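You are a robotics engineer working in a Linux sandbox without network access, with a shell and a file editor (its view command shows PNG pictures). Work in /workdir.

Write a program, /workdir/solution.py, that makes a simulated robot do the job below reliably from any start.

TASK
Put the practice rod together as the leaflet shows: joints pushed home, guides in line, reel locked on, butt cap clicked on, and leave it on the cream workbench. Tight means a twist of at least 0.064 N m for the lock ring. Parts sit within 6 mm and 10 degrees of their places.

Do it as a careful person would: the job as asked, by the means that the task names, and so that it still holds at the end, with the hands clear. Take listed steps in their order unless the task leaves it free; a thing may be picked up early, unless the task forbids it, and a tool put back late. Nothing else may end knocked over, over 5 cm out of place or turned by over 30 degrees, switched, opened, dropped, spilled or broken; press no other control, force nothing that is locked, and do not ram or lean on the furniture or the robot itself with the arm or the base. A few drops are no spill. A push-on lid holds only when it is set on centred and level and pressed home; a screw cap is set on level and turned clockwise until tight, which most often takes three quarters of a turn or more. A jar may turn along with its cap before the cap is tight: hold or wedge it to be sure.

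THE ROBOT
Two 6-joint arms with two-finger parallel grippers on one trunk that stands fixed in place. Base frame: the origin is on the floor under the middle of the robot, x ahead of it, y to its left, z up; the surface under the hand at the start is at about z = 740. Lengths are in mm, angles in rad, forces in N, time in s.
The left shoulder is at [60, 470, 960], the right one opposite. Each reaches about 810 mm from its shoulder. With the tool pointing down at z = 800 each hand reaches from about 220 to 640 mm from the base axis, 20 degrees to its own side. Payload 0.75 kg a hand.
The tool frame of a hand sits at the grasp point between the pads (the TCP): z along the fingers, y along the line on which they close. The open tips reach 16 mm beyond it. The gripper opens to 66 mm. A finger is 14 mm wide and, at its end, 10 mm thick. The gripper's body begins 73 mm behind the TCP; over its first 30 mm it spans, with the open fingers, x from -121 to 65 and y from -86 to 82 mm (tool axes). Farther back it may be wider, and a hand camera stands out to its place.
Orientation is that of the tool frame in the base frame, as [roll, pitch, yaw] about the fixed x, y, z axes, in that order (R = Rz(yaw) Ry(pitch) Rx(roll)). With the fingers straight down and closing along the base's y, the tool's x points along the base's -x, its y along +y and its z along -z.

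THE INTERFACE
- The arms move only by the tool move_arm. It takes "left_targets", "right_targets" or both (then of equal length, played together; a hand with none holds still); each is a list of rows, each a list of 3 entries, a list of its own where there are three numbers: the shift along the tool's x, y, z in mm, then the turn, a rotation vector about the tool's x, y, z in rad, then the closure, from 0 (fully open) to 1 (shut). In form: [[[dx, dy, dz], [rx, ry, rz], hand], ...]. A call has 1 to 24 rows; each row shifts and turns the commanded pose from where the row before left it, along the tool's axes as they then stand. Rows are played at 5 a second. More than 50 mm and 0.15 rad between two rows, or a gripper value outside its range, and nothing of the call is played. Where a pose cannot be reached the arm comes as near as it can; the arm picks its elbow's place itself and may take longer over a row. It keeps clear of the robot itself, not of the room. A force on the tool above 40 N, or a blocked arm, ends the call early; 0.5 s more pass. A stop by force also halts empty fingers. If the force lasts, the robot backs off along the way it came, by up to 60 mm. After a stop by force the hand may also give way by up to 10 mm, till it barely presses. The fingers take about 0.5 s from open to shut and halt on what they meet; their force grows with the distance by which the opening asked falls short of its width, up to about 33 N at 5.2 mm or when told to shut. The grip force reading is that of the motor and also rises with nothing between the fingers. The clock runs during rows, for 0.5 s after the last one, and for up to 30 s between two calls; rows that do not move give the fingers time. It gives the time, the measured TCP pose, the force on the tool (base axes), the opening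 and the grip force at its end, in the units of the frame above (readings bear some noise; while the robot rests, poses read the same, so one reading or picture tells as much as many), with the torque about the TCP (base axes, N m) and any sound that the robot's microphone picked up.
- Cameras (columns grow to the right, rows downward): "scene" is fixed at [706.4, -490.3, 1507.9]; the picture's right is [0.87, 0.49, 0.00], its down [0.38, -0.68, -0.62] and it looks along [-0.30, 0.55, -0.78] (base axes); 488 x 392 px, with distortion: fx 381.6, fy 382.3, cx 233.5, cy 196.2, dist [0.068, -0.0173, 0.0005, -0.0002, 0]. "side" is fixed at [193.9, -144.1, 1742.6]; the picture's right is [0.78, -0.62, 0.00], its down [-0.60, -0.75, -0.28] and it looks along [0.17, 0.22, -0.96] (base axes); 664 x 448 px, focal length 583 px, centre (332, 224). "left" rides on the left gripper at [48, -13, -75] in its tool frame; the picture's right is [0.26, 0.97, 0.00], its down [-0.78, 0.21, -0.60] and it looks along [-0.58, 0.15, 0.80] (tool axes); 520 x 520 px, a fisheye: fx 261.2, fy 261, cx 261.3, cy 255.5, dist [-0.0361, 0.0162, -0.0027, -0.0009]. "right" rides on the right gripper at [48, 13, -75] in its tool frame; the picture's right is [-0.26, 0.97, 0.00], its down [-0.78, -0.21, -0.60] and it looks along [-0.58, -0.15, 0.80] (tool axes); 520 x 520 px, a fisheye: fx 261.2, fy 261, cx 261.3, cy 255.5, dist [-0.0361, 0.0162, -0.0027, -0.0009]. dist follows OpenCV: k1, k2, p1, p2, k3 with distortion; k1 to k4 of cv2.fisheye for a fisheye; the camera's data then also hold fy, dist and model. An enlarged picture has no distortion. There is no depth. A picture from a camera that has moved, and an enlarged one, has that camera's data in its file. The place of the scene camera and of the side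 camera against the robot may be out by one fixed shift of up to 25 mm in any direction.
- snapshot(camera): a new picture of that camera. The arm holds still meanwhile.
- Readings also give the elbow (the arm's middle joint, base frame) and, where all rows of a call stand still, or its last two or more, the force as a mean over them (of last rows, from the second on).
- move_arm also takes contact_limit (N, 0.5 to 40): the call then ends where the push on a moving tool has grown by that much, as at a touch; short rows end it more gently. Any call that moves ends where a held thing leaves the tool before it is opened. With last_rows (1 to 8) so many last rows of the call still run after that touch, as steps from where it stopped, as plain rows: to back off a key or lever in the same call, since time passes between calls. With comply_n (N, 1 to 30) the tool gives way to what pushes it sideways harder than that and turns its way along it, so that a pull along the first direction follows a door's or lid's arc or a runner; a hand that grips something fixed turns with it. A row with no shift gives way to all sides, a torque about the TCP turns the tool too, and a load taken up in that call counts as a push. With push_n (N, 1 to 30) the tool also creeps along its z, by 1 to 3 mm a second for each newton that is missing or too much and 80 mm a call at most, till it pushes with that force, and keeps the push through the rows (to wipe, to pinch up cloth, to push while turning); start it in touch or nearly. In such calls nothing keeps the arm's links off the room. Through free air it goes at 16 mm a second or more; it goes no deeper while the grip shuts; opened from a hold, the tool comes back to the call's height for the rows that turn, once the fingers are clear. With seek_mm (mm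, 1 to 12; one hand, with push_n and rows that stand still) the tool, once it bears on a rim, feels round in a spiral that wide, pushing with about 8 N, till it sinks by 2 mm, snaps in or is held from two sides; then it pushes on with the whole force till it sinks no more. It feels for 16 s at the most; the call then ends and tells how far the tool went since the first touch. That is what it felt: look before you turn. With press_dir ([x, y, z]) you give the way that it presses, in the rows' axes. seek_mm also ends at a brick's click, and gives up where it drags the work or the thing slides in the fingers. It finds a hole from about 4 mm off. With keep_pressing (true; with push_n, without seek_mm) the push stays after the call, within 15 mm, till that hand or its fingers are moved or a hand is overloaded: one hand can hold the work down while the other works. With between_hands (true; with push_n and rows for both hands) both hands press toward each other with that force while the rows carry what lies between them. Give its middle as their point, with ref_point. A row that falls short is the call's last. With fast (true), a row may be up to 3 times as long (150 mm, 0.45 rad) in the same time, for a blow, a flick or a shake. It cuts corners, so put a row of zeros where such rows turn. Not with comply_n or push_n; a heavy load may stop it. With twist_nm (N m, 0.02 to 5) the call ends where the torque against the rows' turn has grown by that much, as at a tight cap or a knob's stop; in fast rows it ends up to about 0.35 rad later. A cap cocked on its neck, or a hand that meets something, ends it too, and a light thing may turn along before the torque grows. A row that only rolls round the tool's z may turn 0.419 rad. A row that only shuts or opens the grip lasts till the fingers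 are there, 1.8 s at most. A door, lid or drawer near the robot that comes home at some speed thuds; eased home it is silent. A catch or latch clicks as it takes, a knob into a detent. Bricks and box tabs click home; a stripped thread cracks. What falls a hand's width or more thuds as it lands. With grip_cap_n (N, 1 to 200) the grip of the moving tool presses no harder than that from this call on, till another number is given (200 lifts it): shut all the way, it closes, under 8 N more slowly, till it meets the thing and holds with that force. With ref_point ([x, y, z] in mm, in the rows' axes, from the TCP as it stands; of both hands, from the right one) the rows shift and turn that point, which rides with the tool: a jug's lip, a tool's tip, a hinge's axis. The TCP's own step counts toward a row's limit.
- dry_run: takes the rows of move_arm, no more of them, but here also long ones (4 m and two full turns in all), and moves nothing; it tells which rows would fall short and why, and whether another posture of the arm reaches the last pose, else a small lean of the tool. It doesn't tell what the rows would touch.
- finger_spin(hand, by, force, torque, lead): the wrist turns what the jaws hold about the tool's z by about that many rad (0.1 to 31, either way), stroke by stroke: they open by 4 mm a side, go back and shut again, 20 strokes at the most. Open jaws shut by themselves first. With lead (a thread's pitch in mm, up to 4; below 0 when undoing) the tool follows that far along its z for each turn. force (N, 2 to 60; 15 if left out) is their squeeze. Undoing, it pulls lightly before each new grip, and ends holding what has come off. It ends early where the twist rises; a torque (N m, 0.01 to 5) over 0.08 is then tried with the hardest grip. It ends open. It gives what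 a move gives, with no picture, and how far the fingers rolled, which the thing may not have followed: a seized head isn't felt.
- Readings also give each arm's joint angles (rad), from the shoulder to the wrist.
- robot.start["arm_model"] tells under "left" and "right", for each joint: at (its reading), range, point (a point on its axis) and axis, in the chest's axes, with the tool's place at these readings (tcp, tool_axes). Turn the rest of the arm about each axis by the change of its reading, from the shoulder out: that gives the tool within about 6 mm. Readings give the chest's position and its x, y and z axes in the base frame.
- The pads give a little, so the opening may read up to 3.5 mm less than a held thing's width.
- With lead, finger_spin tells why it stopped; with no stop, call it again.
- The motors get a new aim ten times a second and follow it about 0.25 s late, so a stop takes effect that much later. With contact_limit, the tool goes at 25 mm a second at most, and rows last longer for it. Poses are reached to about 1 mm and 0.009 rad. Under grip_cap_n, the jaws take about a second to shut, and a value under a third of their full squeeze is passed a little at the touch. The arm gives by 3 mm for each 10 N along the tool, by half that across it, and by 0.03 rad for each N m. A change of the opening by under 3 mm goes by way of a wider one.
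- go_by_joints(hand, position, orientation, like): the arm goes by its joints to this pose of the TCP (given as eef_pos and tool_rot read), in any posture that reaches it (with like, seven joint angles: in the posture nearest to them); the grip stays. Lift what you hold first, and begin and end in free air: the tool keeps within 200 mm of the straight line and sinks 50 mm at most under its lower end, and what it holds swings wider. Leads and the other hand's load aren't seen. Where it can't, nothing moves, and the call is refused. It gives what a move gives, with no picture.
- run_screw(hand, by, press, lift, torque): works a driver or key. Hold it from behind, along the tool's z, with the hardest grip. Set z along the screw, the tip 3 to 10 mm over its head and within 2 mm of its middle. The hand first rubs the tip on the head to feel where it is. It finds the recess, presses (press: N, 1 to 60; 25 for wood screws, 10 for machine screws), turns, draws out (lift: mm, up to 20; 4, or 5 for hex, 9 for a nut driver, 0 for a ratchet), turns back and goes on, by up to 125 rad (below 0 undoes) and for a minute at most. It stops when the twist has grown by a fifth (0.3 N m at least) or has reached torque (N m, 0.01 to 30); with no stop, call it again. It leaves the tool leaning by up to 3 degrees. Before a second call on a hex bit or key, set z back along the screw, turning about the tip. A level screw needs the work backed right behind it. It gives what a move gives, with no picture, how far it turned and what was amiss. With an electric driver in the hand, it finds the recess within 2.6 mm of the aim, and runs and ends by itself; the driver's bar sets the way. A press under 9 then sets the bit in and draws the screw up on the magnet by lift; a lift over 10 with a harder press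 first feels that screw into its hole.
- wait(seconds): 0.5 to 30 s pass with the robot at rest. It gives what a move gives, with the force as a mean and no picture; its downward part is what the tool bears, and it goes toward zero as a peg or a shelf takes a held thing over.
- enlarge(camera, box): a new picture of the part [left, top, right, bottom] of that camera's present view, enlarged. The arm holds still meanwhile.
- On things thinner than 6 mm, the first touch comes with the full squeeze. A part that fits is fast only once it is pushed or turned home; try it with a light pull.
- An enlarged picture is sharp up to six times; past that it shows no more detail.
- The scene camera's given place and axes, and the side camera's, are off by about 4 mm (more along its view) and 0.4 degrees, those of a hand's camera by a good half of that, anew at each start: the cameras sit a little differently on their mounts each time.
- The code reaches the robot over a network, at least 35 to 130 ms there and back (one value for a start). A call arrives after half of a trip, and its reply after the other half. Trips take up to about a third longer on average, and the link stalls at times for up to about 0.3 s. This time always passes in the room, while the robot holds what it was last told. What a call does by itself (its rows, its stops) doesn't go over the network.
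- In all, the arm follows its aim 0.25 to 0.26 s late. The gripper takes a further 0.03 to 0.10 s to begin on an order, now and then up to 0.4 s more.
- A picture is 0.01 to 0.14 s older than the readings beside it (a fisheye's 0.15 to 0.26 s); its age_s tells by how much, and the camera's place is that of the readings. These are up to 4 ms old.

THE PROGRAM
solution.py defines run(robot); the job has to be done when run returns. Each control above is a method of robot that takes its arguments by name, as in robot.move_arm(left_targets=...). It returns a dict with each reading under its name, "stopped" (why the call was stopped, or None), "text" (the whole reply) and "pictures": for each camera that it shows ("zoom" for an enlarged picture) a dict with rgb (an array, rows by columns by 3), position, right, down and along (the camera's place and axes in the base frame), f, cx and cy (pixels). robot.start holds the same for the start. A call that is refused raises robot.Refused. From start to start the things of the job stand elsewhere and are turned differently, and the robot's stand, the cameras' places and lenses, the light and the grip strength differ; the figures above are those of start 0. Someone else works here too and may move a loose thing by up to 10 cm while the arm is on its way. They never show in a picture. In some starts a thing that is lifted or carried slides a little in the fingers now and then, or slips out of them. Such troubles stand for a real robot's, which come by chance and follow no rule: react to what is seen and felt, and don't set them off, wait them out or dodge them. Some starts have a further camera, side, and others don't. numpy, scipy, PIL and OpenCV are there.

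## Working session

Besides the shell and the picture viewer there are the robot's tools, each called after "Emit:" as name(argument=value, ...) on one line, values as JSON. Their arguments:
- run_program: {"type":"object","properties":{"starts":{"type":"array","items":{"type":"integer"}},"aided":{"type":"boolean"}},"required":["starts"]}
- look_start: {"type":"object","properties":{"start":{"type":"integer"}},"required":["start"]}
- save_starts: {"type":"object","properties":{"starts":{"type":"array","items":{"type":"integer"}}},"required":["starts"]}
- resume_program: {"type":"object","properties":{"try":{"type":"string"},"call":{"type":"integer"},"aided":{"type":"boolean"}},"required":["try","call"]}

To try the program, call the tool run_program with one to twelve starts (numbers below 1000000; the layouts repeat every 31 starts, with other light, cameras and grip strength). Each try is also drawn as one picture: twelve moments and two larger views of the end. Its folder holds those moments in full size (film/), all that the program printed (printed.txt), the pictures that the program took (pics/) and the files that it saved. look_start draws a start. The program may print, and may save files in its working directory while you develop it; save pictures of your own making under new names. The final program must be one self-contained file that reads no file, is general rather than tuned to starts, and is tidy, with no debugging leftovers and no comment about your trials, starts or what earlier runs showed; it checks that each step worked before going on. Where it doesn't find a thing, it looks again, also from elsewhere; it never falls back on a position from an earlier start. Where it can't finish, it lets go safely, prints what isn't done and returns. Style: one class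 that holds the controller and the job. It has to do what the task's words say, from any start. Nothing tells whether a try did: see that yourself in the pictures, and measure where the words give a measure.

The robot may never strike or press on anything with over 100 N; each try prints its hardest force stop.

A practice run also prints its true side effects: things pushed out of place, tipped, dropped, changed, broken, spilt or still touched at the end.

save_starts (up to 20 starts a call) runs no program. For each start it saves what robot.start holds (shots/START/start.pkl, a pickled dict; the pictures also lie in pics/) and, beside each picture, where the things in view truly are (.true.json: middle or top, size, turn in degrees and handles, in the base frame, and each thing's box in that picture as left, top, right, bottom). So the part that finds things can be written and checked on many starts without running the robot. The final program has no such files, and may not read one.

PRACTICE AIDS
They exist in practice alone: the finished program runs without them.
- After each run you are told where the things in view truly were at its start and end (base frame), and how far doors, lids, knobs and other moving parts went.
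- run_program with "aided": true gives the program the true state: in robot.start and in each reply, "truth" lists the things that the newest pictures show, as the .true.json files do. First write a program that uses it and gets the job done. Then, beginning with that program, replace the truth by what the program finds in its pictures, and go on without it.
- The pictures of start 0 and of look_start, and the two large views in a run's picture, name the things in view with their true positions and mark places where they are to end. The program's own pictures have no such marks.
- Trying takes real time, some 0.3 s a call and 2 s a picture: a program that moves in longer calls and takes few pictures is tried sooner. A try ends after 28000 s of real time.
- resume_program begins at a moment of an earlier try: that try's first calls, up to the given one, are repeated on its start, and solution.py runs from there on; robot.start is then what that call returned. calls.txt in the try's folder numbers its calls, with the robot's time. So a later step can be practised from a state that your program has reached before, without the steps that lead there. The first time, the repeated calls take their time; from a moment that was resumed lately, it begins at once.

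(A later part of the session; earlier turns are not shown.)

```bash
cd /workdir; cat dev/d.py; cat dev/reelstat.py; cat /tmp/t.py; cat dev/common.py | head -40
```

```text
import sys,glob,cv2,numpy as np
from common import sheet
runs=sorted(glob.glob('/workdir/runs/*')); r=runs[int(sys.argv[1])] if sys.argv[1][0]=='-' else glob.glob('/workdir/runs/'+sys.argv[1]+'*')[0]
cols=int(sys.argv[2]); sc=float(sys.argv[3]); idx=[]; ims=[]
for a in sys.argv[4:]:
    if '-' in a: x,y=a.split('-'); idx+=range(int(x),int(y)+1)
    else: idx.append(int(a))
for i in idx:
    im=cv2.imread(f"{r}/d{i:03d}.jpg") if glob.glob(f"{r}/d{i:03d}.jpg") else None
    if im is None: continue
    im=cv2.resize(im[...,::-1],None,fx=sc,fy=sc,interpolation=cv2.INTER_AREA if sc<1 else cv2.INTER_CUBIC); cv2.putText(im,str(i),(5,20),0,.7,(0,255,255),2); ims.append(im)
sheet(ims,cols,'/workdir/v/s1.png')
import glob,re,sys
for d in sorted(glob.glob('/workdir/runs/0[34]*')):
    try: L=open(d+'/log.txt').read().split('\n')
    except: continue
    o=[];on=False
    for l in L:
        m=re.search(r'  reel \[(.*?)\] toe \[(.*?)\]',l)
        if m:
            g=list(map(float,m.group(1).split())); t=list(map(float,m.group(2).split()))
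            on=True
            if t[0]<5.5: o.append('%.1f/%.1f/%.1f(%.0f,%.0f,%.0f)'%(*t,*g[3:]))
        elif on and 'SOUND' in l: o.append('SNAP')
        elif 'REEL BLOCKED' in l: o.append('BLOCKED')
        elif 'DONE reel' in l: on=False
    if o: print(d[-12:],' '.join(o[:14]))
import pickle,sys,glob,re,time
exec(open('/workdir/solution.py').read())
from common import sheet
ims=[]
for r in sorted(glob.glob('/workdir/runs/047*')+glob.glob('/workdir/runs/046*')):
    if '113' in r: continue
    L=open(r+'/log.txt').read().split('\n')
    k=[i for i,l in enumerate(L) if 'hold right reel' in l]
    kk=[i for i,l in enumerate(L) if 'DONE reel' in l][0]
    i=int(re.search(r'\[(\d+)\]',L[[j for j in k if j<kk][-1]]).group(1))
    if '99' in r: i=183
    for eye,j in (('l',i+5),('r',i+6)):
        d=pickle.load(open(f'{r}/d{j:03d}.pkl','rb')); v=Bag(**d)
        T=d['fitT'] if eye=='l' else d['more'][0]
        u=project(v,at(T,[[187,0,6]]))[0]; hw=max(8,norm(project(v,at(T,[[187,0,20]]))[0]-u)*1.3)
        M=np.array([[150/hw,0,150-u[0]*150/hw],[0,150/hw,150-u[1]*150/hw]])
        im=cv2.warpAffine(d['rgb'],M,(300,300),flags=cv2.INTER_CUBIC)
        v.rgb=v.rgb.astype(np.float32); v.maps={}
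        e,_=marks(v,SHAPES['butt'],T,[],1.)
        for p in project(v,at(T,e[:,:3])): cv2.circle(im,tuple(int(x) for x in M@[*p,1]),1,(255,0,255),-1)
        cv2.putText(im,r[-3:]+eye,(5,20),0,.7,(0,255,255),2); ims.append(im)
sheet(ims,4,'/workdir/v/s1.png')
import pickle, json, numpy as np, cv2
from PIL import Image
def load(s): return pickle.load(open(f'/workdir/shots/{s}/start.pkl','rb'))
def truth(s):
    import glob
    d={}
    for f in glob.glob(f'/workdir/shots/{s}/pics/*.true.json'):
        for t in json.load(open(f))['things']: d[t['name']]=t
    return d
def sheet(imgs,cols,path,size=None):
    if size is None: size=(max(i.shape[1] for i in imgs),max(i.shape[0] for i in imgs))
    rows=(len(imgs)+cols-1)//cols
    o=np.zeros((rows*size[1],cols*size[0],3),np.uint8)
    for k,i in enumerate(imgs):
        i=i[:size[1],:size[0]]
        o[k//cols*size[1]:k//cols*size[1]+i.shape[0],k%cols*size[0]:k%cols*size[0]+i.shape[1]]=i
    Image.fromarray(o).save(path)
import glob
from lib0 import *
def pic(run,i):
    f=glob.glob(f'/workdir/runs/{run}*/pics/{i:03d}_*.png')[0]
    p=json.load(open(f[:-4]+'.json')); p['rgb']=np.array(Image.open(f).convert('RGB')); return p
def ortho(ps,c,u,v,ur,vr,s):
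    U,V=np.meshgrid(np.arange(ur[0],ur[1],1/s),np.arange(vr[1],vr[0],-1/s))
    P=c+U[...,None]*u+V[...,None]*v; out=np.zeros(U.shape+(3,),np.uint8); best=np.zeros(U.shape)
    for p in ps:
        q=proj(p,P.reshape(-1,3)).reshape(U.shape+(2,)).astype(np.float32); H,W=p['rgb'].shape[:2]
        m=np.minimum(np.minimum(q[...,0],W-q[...,0]),np.minimum(q[...,1],H-q[...,1]))
        im=cv2.remap(p['rgb'],q[...,0],q[...,1],cv2.INTER_CUBIC); k=m>best; out[k]=im[k]; best[k]=m[k]
    return out
def ticks(im,ur,vr,s,d=10):
    im=im.copy()
    for a in range(int(np.ceil(ur[0]/d))*d,int(ur[1]),d):
        x=int(round((a-ur[0])*s)); cv2.line(im,(x,0),(x,8),(255,0,255),1); cv2.putText(im,str(a),(x-10,20),0,.4,(255,0,255),1)
    for a in range(int(np.ceil(vr[0]/d))*d,int(vr[1]),d):
        y=int(round((vr[1]-a)*s)); cv2.line(im,(0,y),(8,y),(255,0,255),1); cv2.putText(im,str(a),(10,y+4),0,.4,(255,0,255),1)
    return im
CAM={'left':pose(rv([-0.5441,-0.4184,1.2642]),[47.6,-12.7,-74.0]),'right':pose(rv([-0.4489,-0.582,1.7593]),[47.8,12.3,-76.6])}
def rays(p,uv):
    uv=np.atleast_2d(uv).astype(float); x=(uv-[p['cx'],p['cy']])/[p['f'],p.get('fy',p['f'])]
```

```bash
cd /workdir/dev; cp /tmp/t.py t_hood.py; python3 t_hood.py; python3 reelstat.py | cut -c1-330
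```

```text
s/031_start5 3.7/-0.3/-0.2(0,-0,-0) 3.9/-0.4/-0.1(1,-1,-0) 3.7/-0.8/-0.2(1,-1,0) 3.7/-0.8/-0.1(1,-3,1) 3.7/-1.1/-0.1(1,-3,1) 3.8/-1.2/-0.1(1,-4,1) 3.2/-2.2/-0.5(0,-5,2) 3.2/-2.6/-0.6(0,-6,2) BLOCKED 1.6/1.1/-0.5(-0,0,-2) 0.9/1.1/-0.6(-0,-1,-2) SNAP -0.3/1.3/-0.6(0,-0,-0) -0.6/0.6/-0.8(-0,-0,0)
s/032_start3 3.3/0.2/-0.3(-0,-0,1) 0.4/0.1/-0.4(0,-1,1) 0.1/-0.1/-0.4(0,-1,1) SNAP -0.6/0.6/0.1(0,0,0) -0.3/1.0/0.3(1,0,0) SNAP SNAP
s/032_start8 4.6/-0.5/0.2(0,-0,-1) 4.6/-0.6/0.2(1,-1,-1) 4.6/-0.8/0.2(1,-1,-1) 4.6/-0.7/0.3(1,-1,-2) 4.7/-0.8/0.3(1,-2,-2) 4.6/-1.1/0.2(1,-2,-2) 4.7/-0.8/0.3(1,-2,-2) 4.5/-1.2/0.2(1,-3,-2) BLOCKED 1.5/1.6/0.3(0,0,-1) 1.0/1.1/0.2(-0,-1,0) SNAP 0.6/1.8/0.6(1,0,-0) 0.2/1.3/0.6(-0,0,0)
/037_start25 1.4/-0.6/-0.3(0,-0,0) 0.2/-0.7/-0.2(0,-0,0) -0.0/-0.7/-0.2(0,-1,0) -0.7/-0.1/0.0(1,0,0) -0.7/-0.1/-0.0(1,0,0) -0.7/-0.2/0.0(1,0,0) -0.7/-0.3/0.0(1,0,0) -0.7/-0.2/-0.0(1,0,0) -0.6/-0.2/-0.0(1,0,-0)
s/037_start8 4.3/0.0/0.3(0,-0,-0) 4.2/-0.1/0.4(0,-1,0) 4.2/-0.3/0.3(0,-1,1) 4.1/-0.5/0.3(1,-2,1) 4.1/-0.7/0.4(0,-2,1) 4.0/-1.0/0.3(0,-3,1) 4.0/-1.2/0.3(0,-3,1) 3.9/-1.2/0.4(1,-3,1) BLOCKED 3.5/0.9/0.4(-0,0,-0) 1.1/1.4/0.3(-0,-0,0) SNAP 0.2/1.3/0.7(0,0,0) 0.1/1.2/0.7(0,0,1)
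/039_start11 3.7/0.2/0.1(-0,-0,-0) 3.2/-0.4/-0.2(-0,-1,0) 3.6/-0.3/-0.0(-0,-1,0) 3.7/-0.4/0.1(0,-1,0) 3.6/-0.7/0.1(0,-2,0) 3.7/-1.0/0.1(0,-2,0) 3.7/-1.3/0.1(0,-3,0) 3.7/-1.6/0.1(0,-3,0) BLOCKED 2.6/1.2/-0.7(-0,-0,-0) 2.6/1.2/-0.6(0,-1,-0) 2.8/1.1/-0.5(0,-1,0) 2.9/1.0/-0.5(0,-2,0) SNAP
s/039_start4 4.1/1.0/-0.0(1,0,-1) 2.3/0.6/0.1(1,-0,-1) 0.9/1.1/0.1(2,-0,-2) -0.2/0.6/0.3(1,0,0) -0.1/0.5/0.3(1,0,0) -0.1/0.5/0.3(2,0,0) -0.1/0.5/0.3(2,0,-0) -0.1/0.5/0.3(2,0,-0) -0.1/0.5/0.4(2,0,0)
s/039_start5 3.4/-1.3/-0.4(-1,-1,1) 3.0/-1.9/-0.8(-2,-1,1) 3.0/-2.1/-0.8(-2,-2,1) 3.0/-2.1/-0.8(-1,-2,1) 3.0/-2.2/-0.8(-1,-2,1) 3.4/-1.9/-0.5(-1,-3,1) 3.3/-1.9/-0.6(-1,-3,1) 3.4/-2.0/-0.5(-0,-4,0) BLOCKED 3.2/0.8/-0.7(-1,-0,0) SNAP -0.3/0.5/-0.5(-1,-0,1) -0.9/-0.2/-0.6(-1,-0,1) SNAP
s/039_start8 4.1/-0.1/0.5(-0,-0,1) 4.0/-0.1/0.5(-0,-1,1) 4.0/-0.3/0.5(-0,-1,1) 4.0/-0.5/0.4(-0,-2,1) 4.0/-0.7/0.5(0,-2,1) 3.9/-0.6/0.4(0,-3,1) 4.0/-0.8/0.4(0,-3,1) 4.0/-1.0/0.4(0,-4,1) BLOCKED 4.2/0.1/0.4(-1,-0,0) 4.1/0.0/0.4(-0,-0,1) 4.0/-0.0/0.3(-0,-1,1) 3.9/-0.2/0.4(-0,-2,1) 3.9/-0.4/0.4(0,-2,1)
/043_start48 2.9/-0.0/-0.2(0,-0,1) 0.3/-0.0/-0.2(0,-0,1) SNAP
/043_start63 3.9/0.5/0.1(-0,0,-1) 1.2/1.2/0.3(0,0,-0) 0.9/0.8/0.1(-0,-1,0) SNAP
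/043_start66 4.8/1.8/-0.3(-0,-0,0) 3.4/1.6/-0.4(-0,-1,-0) 3.8/1.7/-0.2(0,-1,-0) 3.7/1.3/-0.1(0,-2,-0) SNAP
/044_start74 4.3/3.1/0.1(1,-0,-0) 4.3/2.2/-0.1(1,-1,-0) SNAP
/044_start82 4.3/0.5/0.1(0,0,1) 4.4/0.0/-0.0(1,-0,0) 4.4/-0.4/-0.0(1,-1,0) 4.2/-0.7/0.1(1,-1,0) 4.1/-1.4/0.1(1,-1,1) 4.2/-2.0/0.0(1,-2,1) 4.1/-2.5/0.1(1,-2,1) 4.1/-3.0/0.1(1,-3,1) BLOCKED 4.2/2.9/-0.0(0,-1,1) 4.2/2.0/-0.0(1,-1,1) SNAP
045_start102 0.9/1.2/0.2(0,0,1) SNAP
/045_start76 4.2/0.2/0.1(0,-1,0) 4.1/-1.0/0.1(0,-1,1) 3.9/-1.1/0.1(0,-1,1) BLOCKED 1.1/1.4/-0.0(-0,-0,1) SNAP
/046_start78 3.7/1.6/-0.2(-0,-0,-0) 0.9/0.9/-0.0(-1,0,-0) SNAP
047_start105 3.7/1.8/-0.3(0,-1,1) 0.9/1.4/-0.3(0,-1,1) SNAP
047_start110 4.9/3.0/0.2(0,0,-1) 3.4/1.2/-0.0(0,-0,-0) SNAP
047_start112 4.1/0.1/0.1(-0,-0,0) 4.2/-0.3/0.1(-0,-1,0) 4.0/-0.8/-0.1(-1,-2,0) BLOCKED 1.6/0.8/0.1(-0,-0,1) SNAP
047_start117 3.1/1.4/-0.2(-0,-0,1) 3.7/1.5/-0.0(-0,-1,0) SNAP
/047_start89 2.0/1.9/0.2(-0,-1,0) 1.4/2.3/0.0(0,-1,0) SNAP
/047_start94 2.4/2.1/-0.1(2,-0,-0) 1.4/0.9/0.1(0,-1,-0) SNAP
/047_start99 4.2/1.8/0.3(0,-0,-0) 4.2/1.4/0.3(0,-1,-0) 4.2/0.7/0.3(0,-1,-0) 4.1/0.4/0.4(1,-1,-0) 4.0/-0.1/0.2(0,-2,0) 3.9/-0.3/0.2(-0,-2,0) BLOCKED 4.1/3.4/0.3(0,-1,-0) 3.9/2.6/0.2(0,-1,0) 4.2/2.3/0.3(1,-2,0) 4.0/1.2/0.2(1,-2,1) 3.9/0.2/0.1(0,-3,1) BLOCKED 3.9/1.6/0.3(0,-1,1)
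```

View /workdir/v/s1.png

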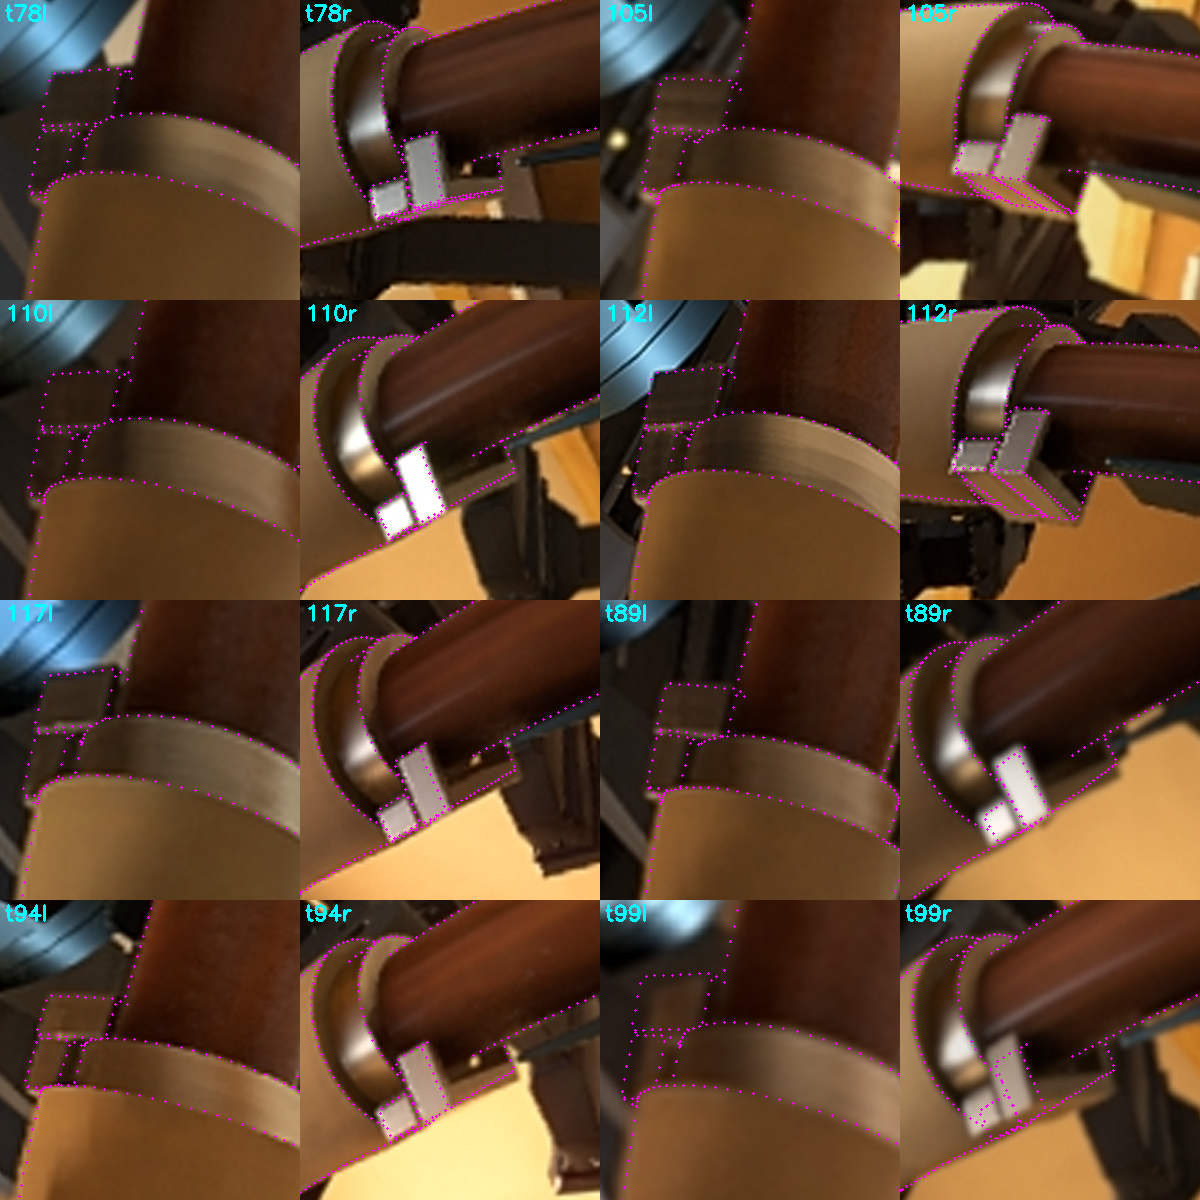

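```bash
cd /workdir; cat src/c_vis.py
```

```text
# ------------------------------------------------------------------ vision

# How good the fit of a thing's shape has to be.
MERIT = {**dict.fromkeys(SHAPES, 0.7), 'reel': 0.86, 'ring': 0.6, 'cap': 0.85}
CELL = 2.5
FLOOR = np.moveaxis(np.mgrid[150:760:CELL, -660:660:CELL, BENCH:BENCH + 1][..., 0], 0, -1)


def project(view, P):
    """Pixels of points P (any leading shape) given in the frame that view.T stands in."""
    C = (P - view.T[:3, 3]) @ view.T[:3, :3]
    x, y, z, k = C[..., 0], C[..., 1], C[..., 2], view.dist
    if view.model == 'fisheye':
        r = np.hypot(x, y) + 1e-9
        t = np.minimum(np.arctan2(r, z), 1.5)
        t2 = t * t
        s = t * (1 + t2 * (k[0] + t2 * (k[1] + t2 * (k[2] + t2 * k[3])))) / r
    else:
        s = 1 / np.maximum(z, 1.0)
        if k is not None:
            r2 = np.minimum((x * x + y * y) * s * s, 2.0)
            s = s * (1 + r2 * (k[0] + r2 * k[1]))
    return np.stack([x * s, y * s], -1) * view.f + view.c


def sight_lines(view, uv):
    """Directions in which the pixels uv look."""
    x = (np.asarray(uv, float) - view.c) / view.f
    d, k = norm(x)[..., None] + 1e-9, view.dist
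    t = d.copy()
    for _ in range(6 if k is not None else 0):
        t = d / (1 + k[0] * t ** 2 + k[1] * t ** 4)
    if view.model != 'fisheye':
        t = np.arctan(t)
    return np.concatenate([x / d * np.sin(t), np.cos(t)], -1) @ view.T[:3, :3].T


def make_view(pic, T=None):
    if T is None:
        u, _, vt = np.linalg.svd(np.column_stack([pic['right'], pic['down'], pic['along']]))
        T = pose(u @ vt, pic['position'])
    return Bag(rgb=np.asarray(pic['rgb'], np.float32), T=T, model=pic.get('model'), dist=pic.get('dist'),
               f=np.array([pic['f'], pic.get('fy', pic['f'])]), c=np.array([pic['cx'], pic['cy']]), maps={})


def in_view(view, uv, margin=3):
    h, w = view.rgb.shape[:2]
    ok = (uv.min(-1) > margin) & (uv[..., 0] < w - 1 - margin) & (uv[..., 1] < h - 1 - margin)
    return ok & (norm(uv - view.c) < 272 - margin) if view.model == 'fisheye' else ok


def sample(image, uv):
    uv = np.asarray(uv, np.float32)
    flat = uv.reshape(-1, uv.shape[-2], 2)
    return cv2.remap(image, flat, None, cv2.INTER_LINEAR).reshape(uv.shape[:-1] + image.shape[2:])


def plain_bench(view):
    """How much each pixel is smooth, and of the tone that the bright part of the bench has."""
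    R, G, B = np.moveaxis(np.log(cv2.GaussianBlur(view.rgb, (0, 0), 0.8) + 10), 2, 0)
    tone = np.dstack([R - G, B - G, G])
    slope = np.hypot(*[cv2.Sobel(G, -1, *d, scale=1 / 8) for d in ((1, 0), (0, 1))])
    uv = project(view, FLOOR[70:170:3, 60:-60:3].reshape(-1, 3))
    tones = sample(tone, np.vstack([uv[in_view(view, uv)], view.c])[None])[0]
    usual = np.median(tones[tones[:, 2] >= np.percentile(tones[:, 2], 65)], 0)
    return np.clip(2.5 - slope / 0.02, 0, 1) * np.clip(3 - norm((tone - usual) / [0.06, 0.09, 0.35]), 0, 1)


def layer(view, name, blur=0):
    """How much each pixel has a colour; under 'edge', the edges' strength and doubled direction."""
    if (name, blur) not in view.maps:
        if blur:
            out = cv2.GaussianBlur(layer(view, name), (0, 0), blur)
        elif name == 'edge':
            image = cv2.GaussianBlur(np.sqrt(view.rgb + 6), (0, 0), 0.7)
            gx, gy = (cv2.Sobel(image, -1, *d, scale=1 / 8) for d in ((1, 0), (0, 1)))
            xx, yy, xy = (gx * gx).sum(2), (gy * gy).sum(2), (gx * gy).sum(2)
            size = np.sqrt(xx + yy) + 1e-6
            out = np.dstack([xx - yy, 2 * xy]) / (size * (size + 0.6))[..., None]
        elif name == 'thing':
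            out = 1 - layer(view, 'plain')
        elif name == 'plain':
            out = plain_bench(view)
        else:
            R, G, B = np.moveaxis(cv2.GaussianBlur(view.rgb, (0, 0), 0.6) + 6, 2, 0)
            out = np.ones_like(R)
            features = np.log(R / G), np.log(B / G), np.log(np.maximum(np.maximum(R, G), B))
            for value, (low, high), soft in zip(features, COLOURS[name], (0.1, 0.12, 0.25)):
                out *= np.clip(np.minimum(value - low, high - value) / soft + 0.5, 0, 1)
        view.maps[name, blur] = out.astype(np.float32)
    return view.maps[name, blur]


def hides(solid, eye, P):
    """Whether a solid stands between the eye and each of the points P."""
    if solid.kind == 'wire':
        return np.zeros(len(P), bool)
    way = unit(eye - P)
    if solid.kind == 'hull':
        height = P @ solid.planes[:, :3].T + solid.planes[:, 3] + 0.05
        rate = way @ solid.planes[:, :3].T + 1e-9
        enter = np.where(rate < 0, -height / rate, 0).max(1)
        return np.maximum(enter, 0) < np.where(rate > 0, -height / rate, norm(eye - P)[:, None]).min(1)
    Q = at(inv(solid.T), P[:, None] + way[:, None] * np.geomspace(0.6, 130, 30)[:, None])
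    r = np.hypot(Q[..., 1], Q[..., 2])
    return ((r >= solid.bore) & (r < np.interp(Q[..., 0], solid.s, solid.r, 0, 0) - 0.1)).any(1)


def solid_marks(solid, eye, step):
    """Rows of (point, direction, weight) on a solid's edges, and of (point, colour) on its skin."""
    edges, skin = [], []

    def along(a, b):
        n = max(1, int(round(norm(b - a) / step)))
        return a + np.outer((np.arange(n) + 0.5) / n, b - a)

    if solid.kind == 'wire':
        P, D = (solid.points[1:] + solid.points[:-1]) / 2, np.diff(solid.points, axis=0)
        return [(P + side * solid.gauge * unit(np.cross(D, eye - P)), D, 0.5) for side in (-1, 1)], []
    if solid.kind == 'hull':
        for a, b, planes in solid.edges:
            facing = (planes[:, :3] @ eye + planes[:, 3] > 0).sum()
            if facing:
                edges.append((along(a, b), b - a, 1.0 if facing == 1 else 0.3))
                skin.append((along(a, b) + 1.5 * unit(solid.corners.mean(0) - (a + b) / 2) + 2 * unit(eye - a), solid.colour))
        return edges, skin
    e = at(inv(solid.T), eye)
    out, facing = np.hypot(e[1], e[2]) + 1e-6, np.arctan2(e[2], e[1])

    def round_(s, r, a):
        return at(solid.T, np.stack(np.broadcast_arrays(s, r * np.cos(a), r * np.sin(a)), -1))

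    def circle(s, r):
        a = np.linspace(0, 2 * np.pi, max(10, int(6.3 * r / step)), endpoint=False) + facing
        return round_(s, r, a), round_(s, r, a + 0.01) - round_(s, r, a - 0.01)

    before = None
    for s0, s1, r0, r1, colour in solid.parts:
        touch = np.arccos(np.clip((r0 + (r1 - r0) / (s1 - s0) * (e[0] - s0)) / out, -1, 1))
        for side in (-1, 1):
            if 0 < touch < np.pi:
                a, b = (round_(s, r, facing + side * touch) for s, r in ((s0, r0), (s1, r1)))
                edges.append((along(a, b), b - a, 1.0))
                skin.append((along(*(round_(s, r + 0.2, facing + side * 0.5) for s, r in ((s0, r0), (s1, r1)))), colour))
            if before and before[:2] == (s0, r0) and abs(touch - before[2]) * r0 > 2 * step:
                a = facing + side * np.linspace(touch, before[2], int(abs(touch - before[2]) * r0 / step))
                edges.append((round_(s0, r0, a), round_(s0, r0, a + 0.01) - round_(s0, r0, a - 0.01), 1.0))
                inside = round_(s0, 0.85 * r0, a)
                skin.append((inside + 2 * r0 * unit(eye - inside), colour))
        before = s1, r1, touch
    for s, r in solid.rims:
        edges.append((*circle(s, r), 1.0))
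    return edges, skin


def marks(view, shape, T, screens, step):
    """The edge and skin points of a shape at pose T that the view can see, in the shape's frame."""
    eye = at(inv(T), view.T[:3, 3])
    edges, skin = [], []
    for solid in shape:
        e, k = solid_marks(solid, eye, step)
        edges += [np.column_stack([P, unit(D) * np.ones_like(P), np.full(len(P), w)]) for P, D, w in e]
        skin += [np.column_stack([P, np.full(len(P), list(COLOURS).index(c))]) for P, c in k if c]

    def visible(rows):
        P = rows[:, :3]
        seen = in_view(view, project(view, at(T, P)))
        for place, solids in ((T, shape), *screens):
            M = inv(place) @ T
            for solid in solids:
                seen &= ~hides(solid, at(M, eye), at(M, P))
        return rows[seen]

    edges = visible(np.vstack(edges))
    ends = project(view, at(T, [edges[:, :3], edges[:, :3] + step * edges[:, 3:6]]))
    edges[:, 6] *= np.clip(norm(ends[1] - ends[0]) / 3.5, 0.05, 1)
    return edges, visible(np.vstack(skin + [np.zeros((0, 4))]))


def edge_normals(view, edges, T):
    P = at(T, edges[:, :3])
    uv = project(view, P)
    t = unit(project(view, P + 0.1 * edges[:, 3:6] @ T[:3, :3].T) - uv)
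    return uv, np.column_stack([-t[:, 1], t[:, 0]])


def likeness(view, edges, skin, T, poses, blur):
    """For each of many poses near T: how well the edges, and how well the colours, are met."""
    def pixels(rows):
        return project(view, rows[:, :3] @ poses[:, :3, :3].transpose(0, 2, 1) + poses[:, None, :3, 3])

    if not len(edges):
        return np.zeros((2, len(poses)))
    n = edge_normals(view, edges, T)[1]
    doubled = np.column_stack([n[:, 0] ** 2 - n[:, 1] ** 2, 2 * n[:, 0] * n[:, 1]]) * edges[:, 6:]
    lines = (sample(layer(view, 'edge', blur), pixels(edges)) * doubled).sum((1, 2)) / edges[:, 6].sum()
    colour, total = np.zeros(len(poses)), 1e-9
    for k in np.unique(skin[:, 3]):
        rows = skin[skin[:, 3] == k]
        weight = np.sqrt(len(rows))
        colour += weight * sample(layer(view, list(COLOURS)[int(k)], blur), pixels(rows)).mean(1)
        total += weight
    return np.array([lines, colour / total])


def edge_offsets(view, uv, n, reach):
    """How far along n the nearest strong edge lies from each pixel, and how sure that is."""
    d = np.linspace(-1.5 * reach, 1.5 * reach, 25)
    line = uv[:, None] + n[:, None] * d[:, None]
    t = n[:, None, ::-1] * [1, -1]
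    slope = sum(sample(view.rgb, line + k * t + 0.7 * n[:, None]) - sample(view.rgb, line + k * t - 0.7 * n[:, None])
                for k in (-1, 0, 1))
    size = norm(slope) / 3
    peak = np.zeros_like(size, bool)
    peak[:, 1:-1] = (size[:, 1:-1] >= size[:, :-2]) & (size[:, 1:-1] > size[:, 2:])
    worth = peak * size / (size + 20) * np.exp(-0.5 * (d / reach) ** 2)
    i = np.clip(worth.argmax(1), 1, len(d) - 2)
    a, b, c = (size[np.arange(len(i)), i + k] for k in (-1, 0, 1))
    fine = np.clip((a - c) / (2 * np.minimum(a - 2 * b + c, -1e-6)), -1, 1)
    gain = np.clip(np.sqrt(90 / (sample(view.rgb, uv[None])[0].mean(1) + 8)), 1, 2)
    return d[i] + fine * (d[1] - d[0]), peak.any(1) * np.clip((gain * b - 6) / 14, 0, 1)


def nudger(frame, spread):
    """Makes motions from rows of six numbers, in units of `spread`: mm along, then degrees about, a frame's axes."""
    spread = np.array(spread, float) * [1, 1, 1, DEG, DEG, DEG]

    def motions(z):
        M = np.tile(np.eye(4), (len(z), 1, 1))
        M[:, :3, :3], M[:, :3, 3] = rot(z[:, 3:] * spread[3:]), z[:, :3] * spread[:3]
        return frame @ M @ inv(frame)

    return motions


def hunt(sightings, step, tint):
    """A random search on blurred edges and, by the weight `tint`, colours, which a like background can lead astray.

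    A sighting holds a view, a shape, its poses as a function of the numbers sought, and what may screen it.
    """
    z, root, dice = np.zeros(6), np.eye(6), np.random.default_rng(0)
    for turn in range(12):
        trials = np.vstack([z, z + dice.standard_normal((800 if turn < 2 else 250, 6)) @ root.T])
        score = -0.002 * (trials ** 2).sum(1)
        if turn % 3 == 0:
            seen = [marks(view, shape, poses(z[None])[0], screens, 2 * step) for view, shape, poses, screens in sightings]
        for (view, _, poses, _), (edges, skin) in zip(sightings, seen):
            if len(edges):
                M = poses(trials)
                P = edges[::4, :3] @ M[:60, :3, :3].transpose(0, 2, 1) + M[:60, None, :3, 3]
                blur = int(2 ** np.clip(np.round(np.log2(0.3 * np.sqrt(project(view, P).var(0).mean()) + 1e-3)), 0, 4))
                lines, colour = likeness(view, edges, skin, M[0], M, blur)
                score += (np.sqrt(blur) * lines + tint * colour) / len(sightings)
        best = trials[np.argsort(-score)[:20]]
        z = best.mean(0)
        root = np.linalg.cholesky(0.8 * np.cov(best.T) + 0.2 * root @ root.T + 1e-9 * np.eye(6))
    return z


def polish(sightings, z, step, slacks=(1.2, 1.0, 0.8, 0.6, 0.5, 0.4, 0.4)):
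    """Least squares on the edges. Gives the numbers found and, for each sighting, how well it is met."""
    for turn, slack in enumerate(slacks):
        H, g, results = np.eye(len(z)), -z, []
        nearby = [poses(z + np.vstack([0 * z, 1e-3 * H])) for _, _, poses, _ in sightings]
        if turn % 3 == 0:
            seen = [marks(view, shape, M[0], screens, step) for (view, shape, _, screens), M in zip(sightings, nearby)]
        for (view, *_), M, (edges, skin) in zip(sightings, nearby, seen):
            results.append(Bag(T=M[0], edges=0.0, colour=0.0, count=edges[:, 6].sum()))
            if not len(edges):
                continue
            uv, n = edge_normals(view, edges, M[0])
            scale = view.f[0] / norm(at(M[0], edges[:, :3]) - view.T[:3, 3]).mean()
            reach = slack * max(2.5, scale)
            d, sure = edge_offsets(view, uv, n, reach)
            J = ((project(view, edges[:, :3] @ M[1:, :3, :3].transpose(0, 2, 1) + M[1:, None, :3, 3]) - uv) * n).sum(2).T
            w = edges[:, 6] * sure / (1 + (d / (0.5 * reach)) ** 2) / max(0.7, 0.25 * scale) ** 2
            H, g = H + 1e6 * J.T @ (J * w[:, None]), g + 1e3 * J.T @ (w * d)
            results[-1].edges = (edges[:, 6] * sure * (abs(d) < 1.2 * reach)).sum() / results[-1].count
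            if turn == len(slacks) - 1:
                results[-1].colour = likeness(view, edges, skin, M[0], M[:1], 1)[1, 0]
        z = z + np.linalg.solve(H, g)
    return z, results


def fit(view, shape, T, frame, spread, screens=(), step=2.0, widths=(1,), enough=0.78):
    """Moves a shape from pose T, which is in doubt by `spread` in `frame`, till it lies on its image.

    The doubt is widened by each of the `widths` in turn, till a fit has merit enough.
    """
    expected, tried = max(14, 0.6 * marks(view, shape, T, screens, step)[0][:, 6].sum()), []
    for wider, tint in product(widths, (1, 0)):
        motions = nudger(frame, np.multiply(spread, wider))
        sightings = [(view, shape, lambda z: motions(z) @ T, screens)]
        for z in [hunt(sightings, step, tint)] + [np.zeros(6)] * (not tried):
            found = polish(sightings, z, step)[1][0]
            found.merit = (found.edges + 0.2 * found.colour) * min(1, found.count / expected) - 0.01 * wider
            tried.append(found)
        if best_fit(tried).merit > enough + 0.15 * tint:
            break
    return best_fit(tried)


def best_fit(fits):
    return max(fits, key=lambda found: found.merit)


def rightly_coloured(view, name, T, screens):
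    """Whether a thing at T shows what tells it from its like: a section its band, the cap its black, and the ring no black."""
    if name not in (*SECTIONS, 'ring', 'cap'):
        return True
    colour, shape = (name, SHAPES[name]) if name in SECTIONS else ('black', SHAPES['cap'])
    skin = marks(view, shape, T, screens, 2)[1]
    P = at(T, skin[skin[:, 3] == list(COLOURS).index(colour), :3])
    share = sample(layer(view, colour), project(view, P)[None]).mean() if len(P) else 0
    log('   band', name, float(share))
    return share > 0.15 if name in SECTIONS else (share > 0.58) == (name == 'cap')


def find_dot(view, name, T, s, slide):
    """The slide and the roll that bring the dot at s of a rod part at T onto the dot in the picture, or None."""
    cuts = (25, 33, 43) if s < 100 else (166, 176.5, 190)
    blank = [lathe([(a, b, blank_radius(name, a), blank_radius(name, b), None) for a, b in zip(cuts, cuts[1:])])]
    aside = nudger(T @ shift(s, 0, 0), (0.01, 0.5, 0.5, 0.01, 0.5, 0.5))
    T = polish([(view, blank, lambda z: aside(z) @ T, ())], np.zeros(6), 0.5, (0.6, 0.4, 0.3, 0.25))[1][0].T
    eye, r, a = at(inv(T), view.T[:3, 3]), blank_radius(name, s), np.linspace(0, 2 * np.pi, 25)
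    rolls = np.arctan2(-eye[1], eye[2]) + np.arange(-72, 73, 2) * DEG
    trials = np.array([T @ shift(s + d, 0, 0) @ pose(turn(0, roll)) for roll in rolls for d in np.arange(-slide, slide, 0.4)])
    rim = np.column_stack([DOT * np.cos(a), DOT * np.sin(a), np.full(len(a), r + 0.08)])
    P = np.vstack([rim[:-1:2] * [0.7, 0.7, 1], [(x, y, r) for x in (-1.6 * DOT, 1.6 * DOT) for y in (-0.5, 0, 0.5)]])
    uv = project(view, P @ trials[:, :3, :3].transpose(0, 2, 1) + trials[:, None, :3, 3])
    light = np.log(sample(view.rgb, uv)[..., 1] + 8)
    contrast = np.sort(light[:, :12])[:, :3].mean(1) - np.maximum(light[:, 12:15].mean(1), light[:, 15:].mean(1))
    contrast *= in_view(view, uv).all(1)
    M = trials[contrast.argmax()]
    around = nudger(M, (0.5, 0.01, 0.01, 8, 0.01, 0.01))
    found = polish([(view, [wire(rim, 0)], lambda z: around(z) @ M, ())], np.zeros(6), 1, (0.5, 0.4, 0.3, 0.25))[1][0]
    log('   dot', contrast.max(), found.edges, rotvec((inv(T) @ found.T)[:3, :3])[0] / DEG, (inv(T) @ found.T)[0, 3])
    d = gap(shift(s, 0, 0), inv(T) @ found.T)
    return d[[0, 3]] if contrast.max() > 0.3 and found.edges > 0.45 else None


def from_above(view, colour, height):
    """A layer of the view as a map of the plane at a height over the bench."""
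    uv = project(view, FLOOR + height * Z)
    return sample(layer(view, colour), uv) * in_view(view, uv)


def scan(view, name, count=4):
    """The level poses at which a thing's pattern is best met, with how well, the best first."""
    groups, height = pattern(name), lying(name)[0]
    yaws = np.arange(0, 360, {'ring': 360, 'cap': 360, 'reel': 10}.get(name, 3)) * DEG
    maps = {colour: from_above(view, colour, height) for colour, _ in groups}
    maps = {colour: cv2.dilate(m, np.ones((3, 3))) if colour in (*SECTIONS, 'brown') else m for colour, m in maps.items()}
    peaks = []
    for yaw in yaws:
        score = 1
        for colour, P in groups:
            cells = np.round(P @ turn(2, yaw)[:2, :2].T / CELL).astype(int)
            score *= 0.1 + 0.9 / len(P) * sum(np.roll(maps[colour], -cell, (0, 1)) for cell in cells)
        score = cv2.blur(score, (3, 3))
        for _ in range(count):
            _, best, _, (k, i) = cv2.minMaxLoc(score)
            peaks.append((best ** (1 / len(groups)), pose(turn(2, yaw), FLOOR[i, k] + height * Z)))
            cv2.circle(score, (k, i), 12, 0, -1)
    chosen = []
    for score, T in sorted(peaks, key=lambda peak: -peak[0]):
        if all(norm(T[:3, 3] - M[:3, 3]) > 30 or T[:3, 0] @ M[:3, 0] < 0.7 for _, M in chosen):
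            chosen.append((score, T))
    return chosen[:count]


def front_edge(views):
    """How far ahead the bench begins."""
    plain = sum(from_above(view, 'plain', 0) for view in views)[:120, 70:-70].sum(1)
    seen = sum(in_view(view, project(view, FLOOR)) for view in views)[:120, 70:-70].sum(1)
    profile = np.r_[np.zeros(12), plain / np.maximum(seen, 30)]
    rise = np.convolve(profile, np.repeat([1, -1], 12), 'valid')
    return FLOOR[rise.argmax(), 0, 0]
```

```bash
cd /workdir; awk '$1>735 && $1<1075' runs/047_start99/log.txt | grep -vE "residual|lower|travel" | cut -c1-190 | head -70
```

```text
 736.0  relate [0.99 0.91 0.91 0.58] [78, 162, 100, 56] [0.78 0.85 0.83 0.84 0.83 0.83 0.83]
 736.0     dot 1.49 1.00 -0.44 173.40
 736.0     dot 1.37 1.00 0.31 29.07
 736.0     joint [ 6.59 -0.18 -0.62] [ 0.36  0.95 -0.63]
 744.6  relate [0.98 0.92 0.95 0.82] [80, 140, 73, 85] [0.92 0.91 0.91]
 744.6     dot 1.43 1.00 0.01 173.31
 744.6     dot 1.32 1.00 -0.51 28.67
 744.6     joint [-5.58 -0.42  0.14] [-0.03 -0.37 -1.27]
 749.8  relate [0.99 0.9  0.97 0.93] [81, 134, 66, 87] [0.79 0.94 0.94]
 749.8     dot 1.53 1.00 0.02 173.32
 749.8     dot 1.22 1.00 -0.15 28.78
 749.8     joint [-12.4   -0.22   0.17] [-0.55 -0.33 -0.76]
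 755.1  SOUND snap ['heard: snap']
 755.1  pushed left p [ 415.13   -1.7  1171.66] lag [ -1.2   14.59  -5.22 -25.34 -12.03   3.66] F [-2.4, 9.0, 4.5] w 7.50 22.60  
 755.1  pushed right p [ 413.94  -50.34 1094.23] lag [ 13.57   5.89 -18.1    6.37  -1.09   2.44] F [-10.9, -12.1, -10.4] w 16.90 21.90  
 756.1  relate [0.98 1.   1.   1.  ] [84, 18, 24, 84] [0.99 0.99 0.99]
 756.1     dot 1.50 1.00 0.11 173.32
 756.1     dot 1.28 1.00 0.36 29.86
 756.1     joint [-24.71   0.09  -0.21] [-0.26 -0.51 -0.39]
 763.5  SOUND thud ['heard: thud']
 763.5  DONE butt 405
 763.5  OVER left butt 135.00 315.00
 763.5  stage 2.64 [ 0.01 -0.17  1.04  0.4   0.2  -0.07 -0.14] [-0.53  0.84  0.86  1.85 -1.58 -1.34] [0.6  0.41 1.5  1.57 1.08 1.18]
 770.5 [164] hold right butt 0.36 0.31 346 at [69.82 36.69 -1.77] off [-17.43  -6.38  31.7 ] dir [-0.87 -0.02 -0.48] g 96.63 w 16.30
 770.5  SETBACK 1 the butt part has slipped in the right hand check_hold < hand_over < step < attempt
 770.5 [165] hold right butt 0.42 0.54 215 at [ 30.34  51.78 -12.2 ] off [21.69 -3.96 48.42] dir [-0.91 -0.14  0.4 ] g 84.54 w 16.30
 783.6 [166] hold right butt 0.37 0.37 259 at [57.76 13.34  2.77] off [-3.68  0.72 13.1 ] dir [-0.96  0.04 -0.27] g 99.35 w 16.30
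 783.6  free place (-91, array([ 288., -270.,  753.]), array([-0., -1.])) 120
 830.9 [167] hold right butt 1.03 0.76 230 at [60.12  2.39 -0.29] off [-0.14 -0.23  2.4 ] dir [-1.   -0.   -0.06] g 88.46 w 16.30
 835.2 [168] hold right butt 1.03 0.78 250 at [60.23  3.09 -0.39] off [-0.37 -0.23  3.08] dir [-0.99 -0.   -0.12] g 87.16 w 16.30
 846.6  down right p [ 290.44 -330.01  760.03] lag [ -2.49 -11.45   5.93 -36.47  -5.07  28.92] F [4.9, 1.7, -8.4] w 16.20 21.80  
 846.6 [169] hold right butt 1.03 0.80 252 at [60.19  3.33 -0.5 ] off [-0.46 -0.29  3.32] dir [-0.99 -0.   -0.14] g 86.39 w 16.20
 851.8 [170] see right butt 1.08 0.87 287 [-1.02 -0.52 -1.15  0.24  0.73  0.01]
 851.8  PICK right butt [ 288.32 -266.52  750.38] cost 0.00 z [-0.    0.33 -0.94]
 855.3 [171] see right butt 1.06 0.83 320 [ 0.44  0.94  0.04 -0.01  2.89 -0.15]
 858.5 [172] see right butt 1.04 0.89 338 [ 0.06  0.32 -0.1  -0.06  0.89  0.14]
 858.5     off [ -0.42  -4.24 -24.6 ]
 864.1     before closing [64.52  7.25  0.01] g 93.43
 868.5 [173] hold right butt 0.99 0.79 297 at [65.02  7.9  -0.05] off [-3.38 -0.25  7.13] dir [-0.9  -0.   -0.43] g 91.30 w 16.80
 868.5  OVER left butt 135.00 315.00
 868.5  stage 8.54 [ 0.48  0.1   0.65  0.1   0.79 -0.09 -0.21] [-0.47  0.89  0.95 -1.43  1.59  1.95] [0.61 0.7  1.43 2.06 1.36 0.9 ]
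 880.9 [174] hold right butt 0.83 0.48 304 at [66.74 10.08  1.5 ] off [-6.58 -0.24  7.78] dir [-0.76 -0.   -0.65] g 99.71 w 16.70
 894.4 [175] see left butt 0.99 0.60 335 [ 4.17  3.8  -1.1   0.44 -0.05  1.84]
 896.8 [176] see left butt 0.98 0.57 330 [-0.56  0.27 -0.06 -0.26  0.52  0.96]
 899.6     before closing [137.41  -0.8    0.76] g -48.06
 905.4 [177] hold left butt 0.91 0.40 318 at [138.36  -0.37  -0.2 ] off [-0.11  0.1   0.39] dir [ 0.96 -0.01  0.27] g -46.83 w 23.70
 905.4  PICK right reel [ 478.66 -100.55  763.73] cost 0.00 z [ 0.  0. -1.]
 917.0 [178] see right reel 0.95 0.54 364 [-0.66 -1.61 -1.47  0.95  1.51  0.  ]
 919.7 [179] see right reel 0.89 0.57 377 [-0.34  0.44 -0.96  0.39  0.03  0.21]
 919.7     off [ -1.98  -0.57 -35.69]
 923.8 [180] see right reel 0.88 0.58 375 [-0.32  0.47  0.21  0.05 -0.29 -0.11]
 923.8     off [  0.08   0.23 -32.91]
 929.7     before closing [ 1.4   1.73 42.6 ] g 90.75
 934.1 [181] hold right reel 0.95 0.56 388 at [-0.03  2.24 43.29] off [ 0.61  0.02 -1.75] dir [-0.  1. -0.] g 90.51 w 61.10
 934.1  stage 2.39 [ 0.53  1.21  0.11 -0.37  0.29 -0.19  0.24] [-0.41  0.57  1.34 -1.4   1.48  1.86] [ 0.73  0.77  1.45 -1.37 -1.28 -0.59]
 939.9 [182] hold left butt 0.90 0.32 319 at [138.39  -0.26  -0.18] off [-0.08  0.06  0.3 ] dir [ 0.96 -0.    0.27] g -45.00 w 23.70
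 952.9 [183] hold right reel 0.73 0.17 383 at [ 0.01  2.5  43.29] off [ 0.6  -0.01 -1.5 ] dir [-0.01  1.   -0.  ] g 90.61 w 61.10
 958.1  relate [0.82 0.73 0.76 0.79] [326, 601, 152, 309] [0.63 0.77 0.77]
 958.1     reel [20.11 -4.29 10.13 -0.26  0.13  1.88] toe [20.13 -5.31 10.2 ]
 970.4  relate [0.89 0.72 0.76 0.78] [264, 601, 240, 312] [0.79 0.76 0.76]
 970.4     reel [15.84  0.56  0.1  -0.46  0.07 -0.7 ] toe [15.84  0.94  0.14]
 980.4  relate [0.9  0.73 0.77 0.8 ] [262, 601, 238, 311] [0.8 0.8 0.8]
 980.4     reel [14.95  1.73  0.89 -0.23 -0.54 -0.52] toe [14.96  2.01  0.6 ]
 991.9  relate [0.9  0.74 0.8  0.81] [265, 601, 231, 315] [0.81 0.8  0.8 ]
 991.9     reel [12.99  2.32  1.02  0.28 -0.43 -0.38] toe [13.    2.53  0.79]
1004.7  relate [0.9  0.73 0.74 0.8 ] [342, 601, 301, 319] [0.79 0.79 0.79]
1004.7     reel [10.48  1.43  1.14  0.44 -0.24 -0.34] toe [10.48  1.62  1.02]
1015.9  relate [0.91 0.73 0.63 0.83] [245, 601, 339, 326] [0.68 0.77 0.77]
1015.9     reel [ 4.25  1.71  0.42  0.34 -0.26 -0.15] toe [4.25 1.79 0.28]
1025.2  relate [0.91 0.73 0.62 0.82] [245, 601, 347, 327] [0.77 0.77 0.76]
```

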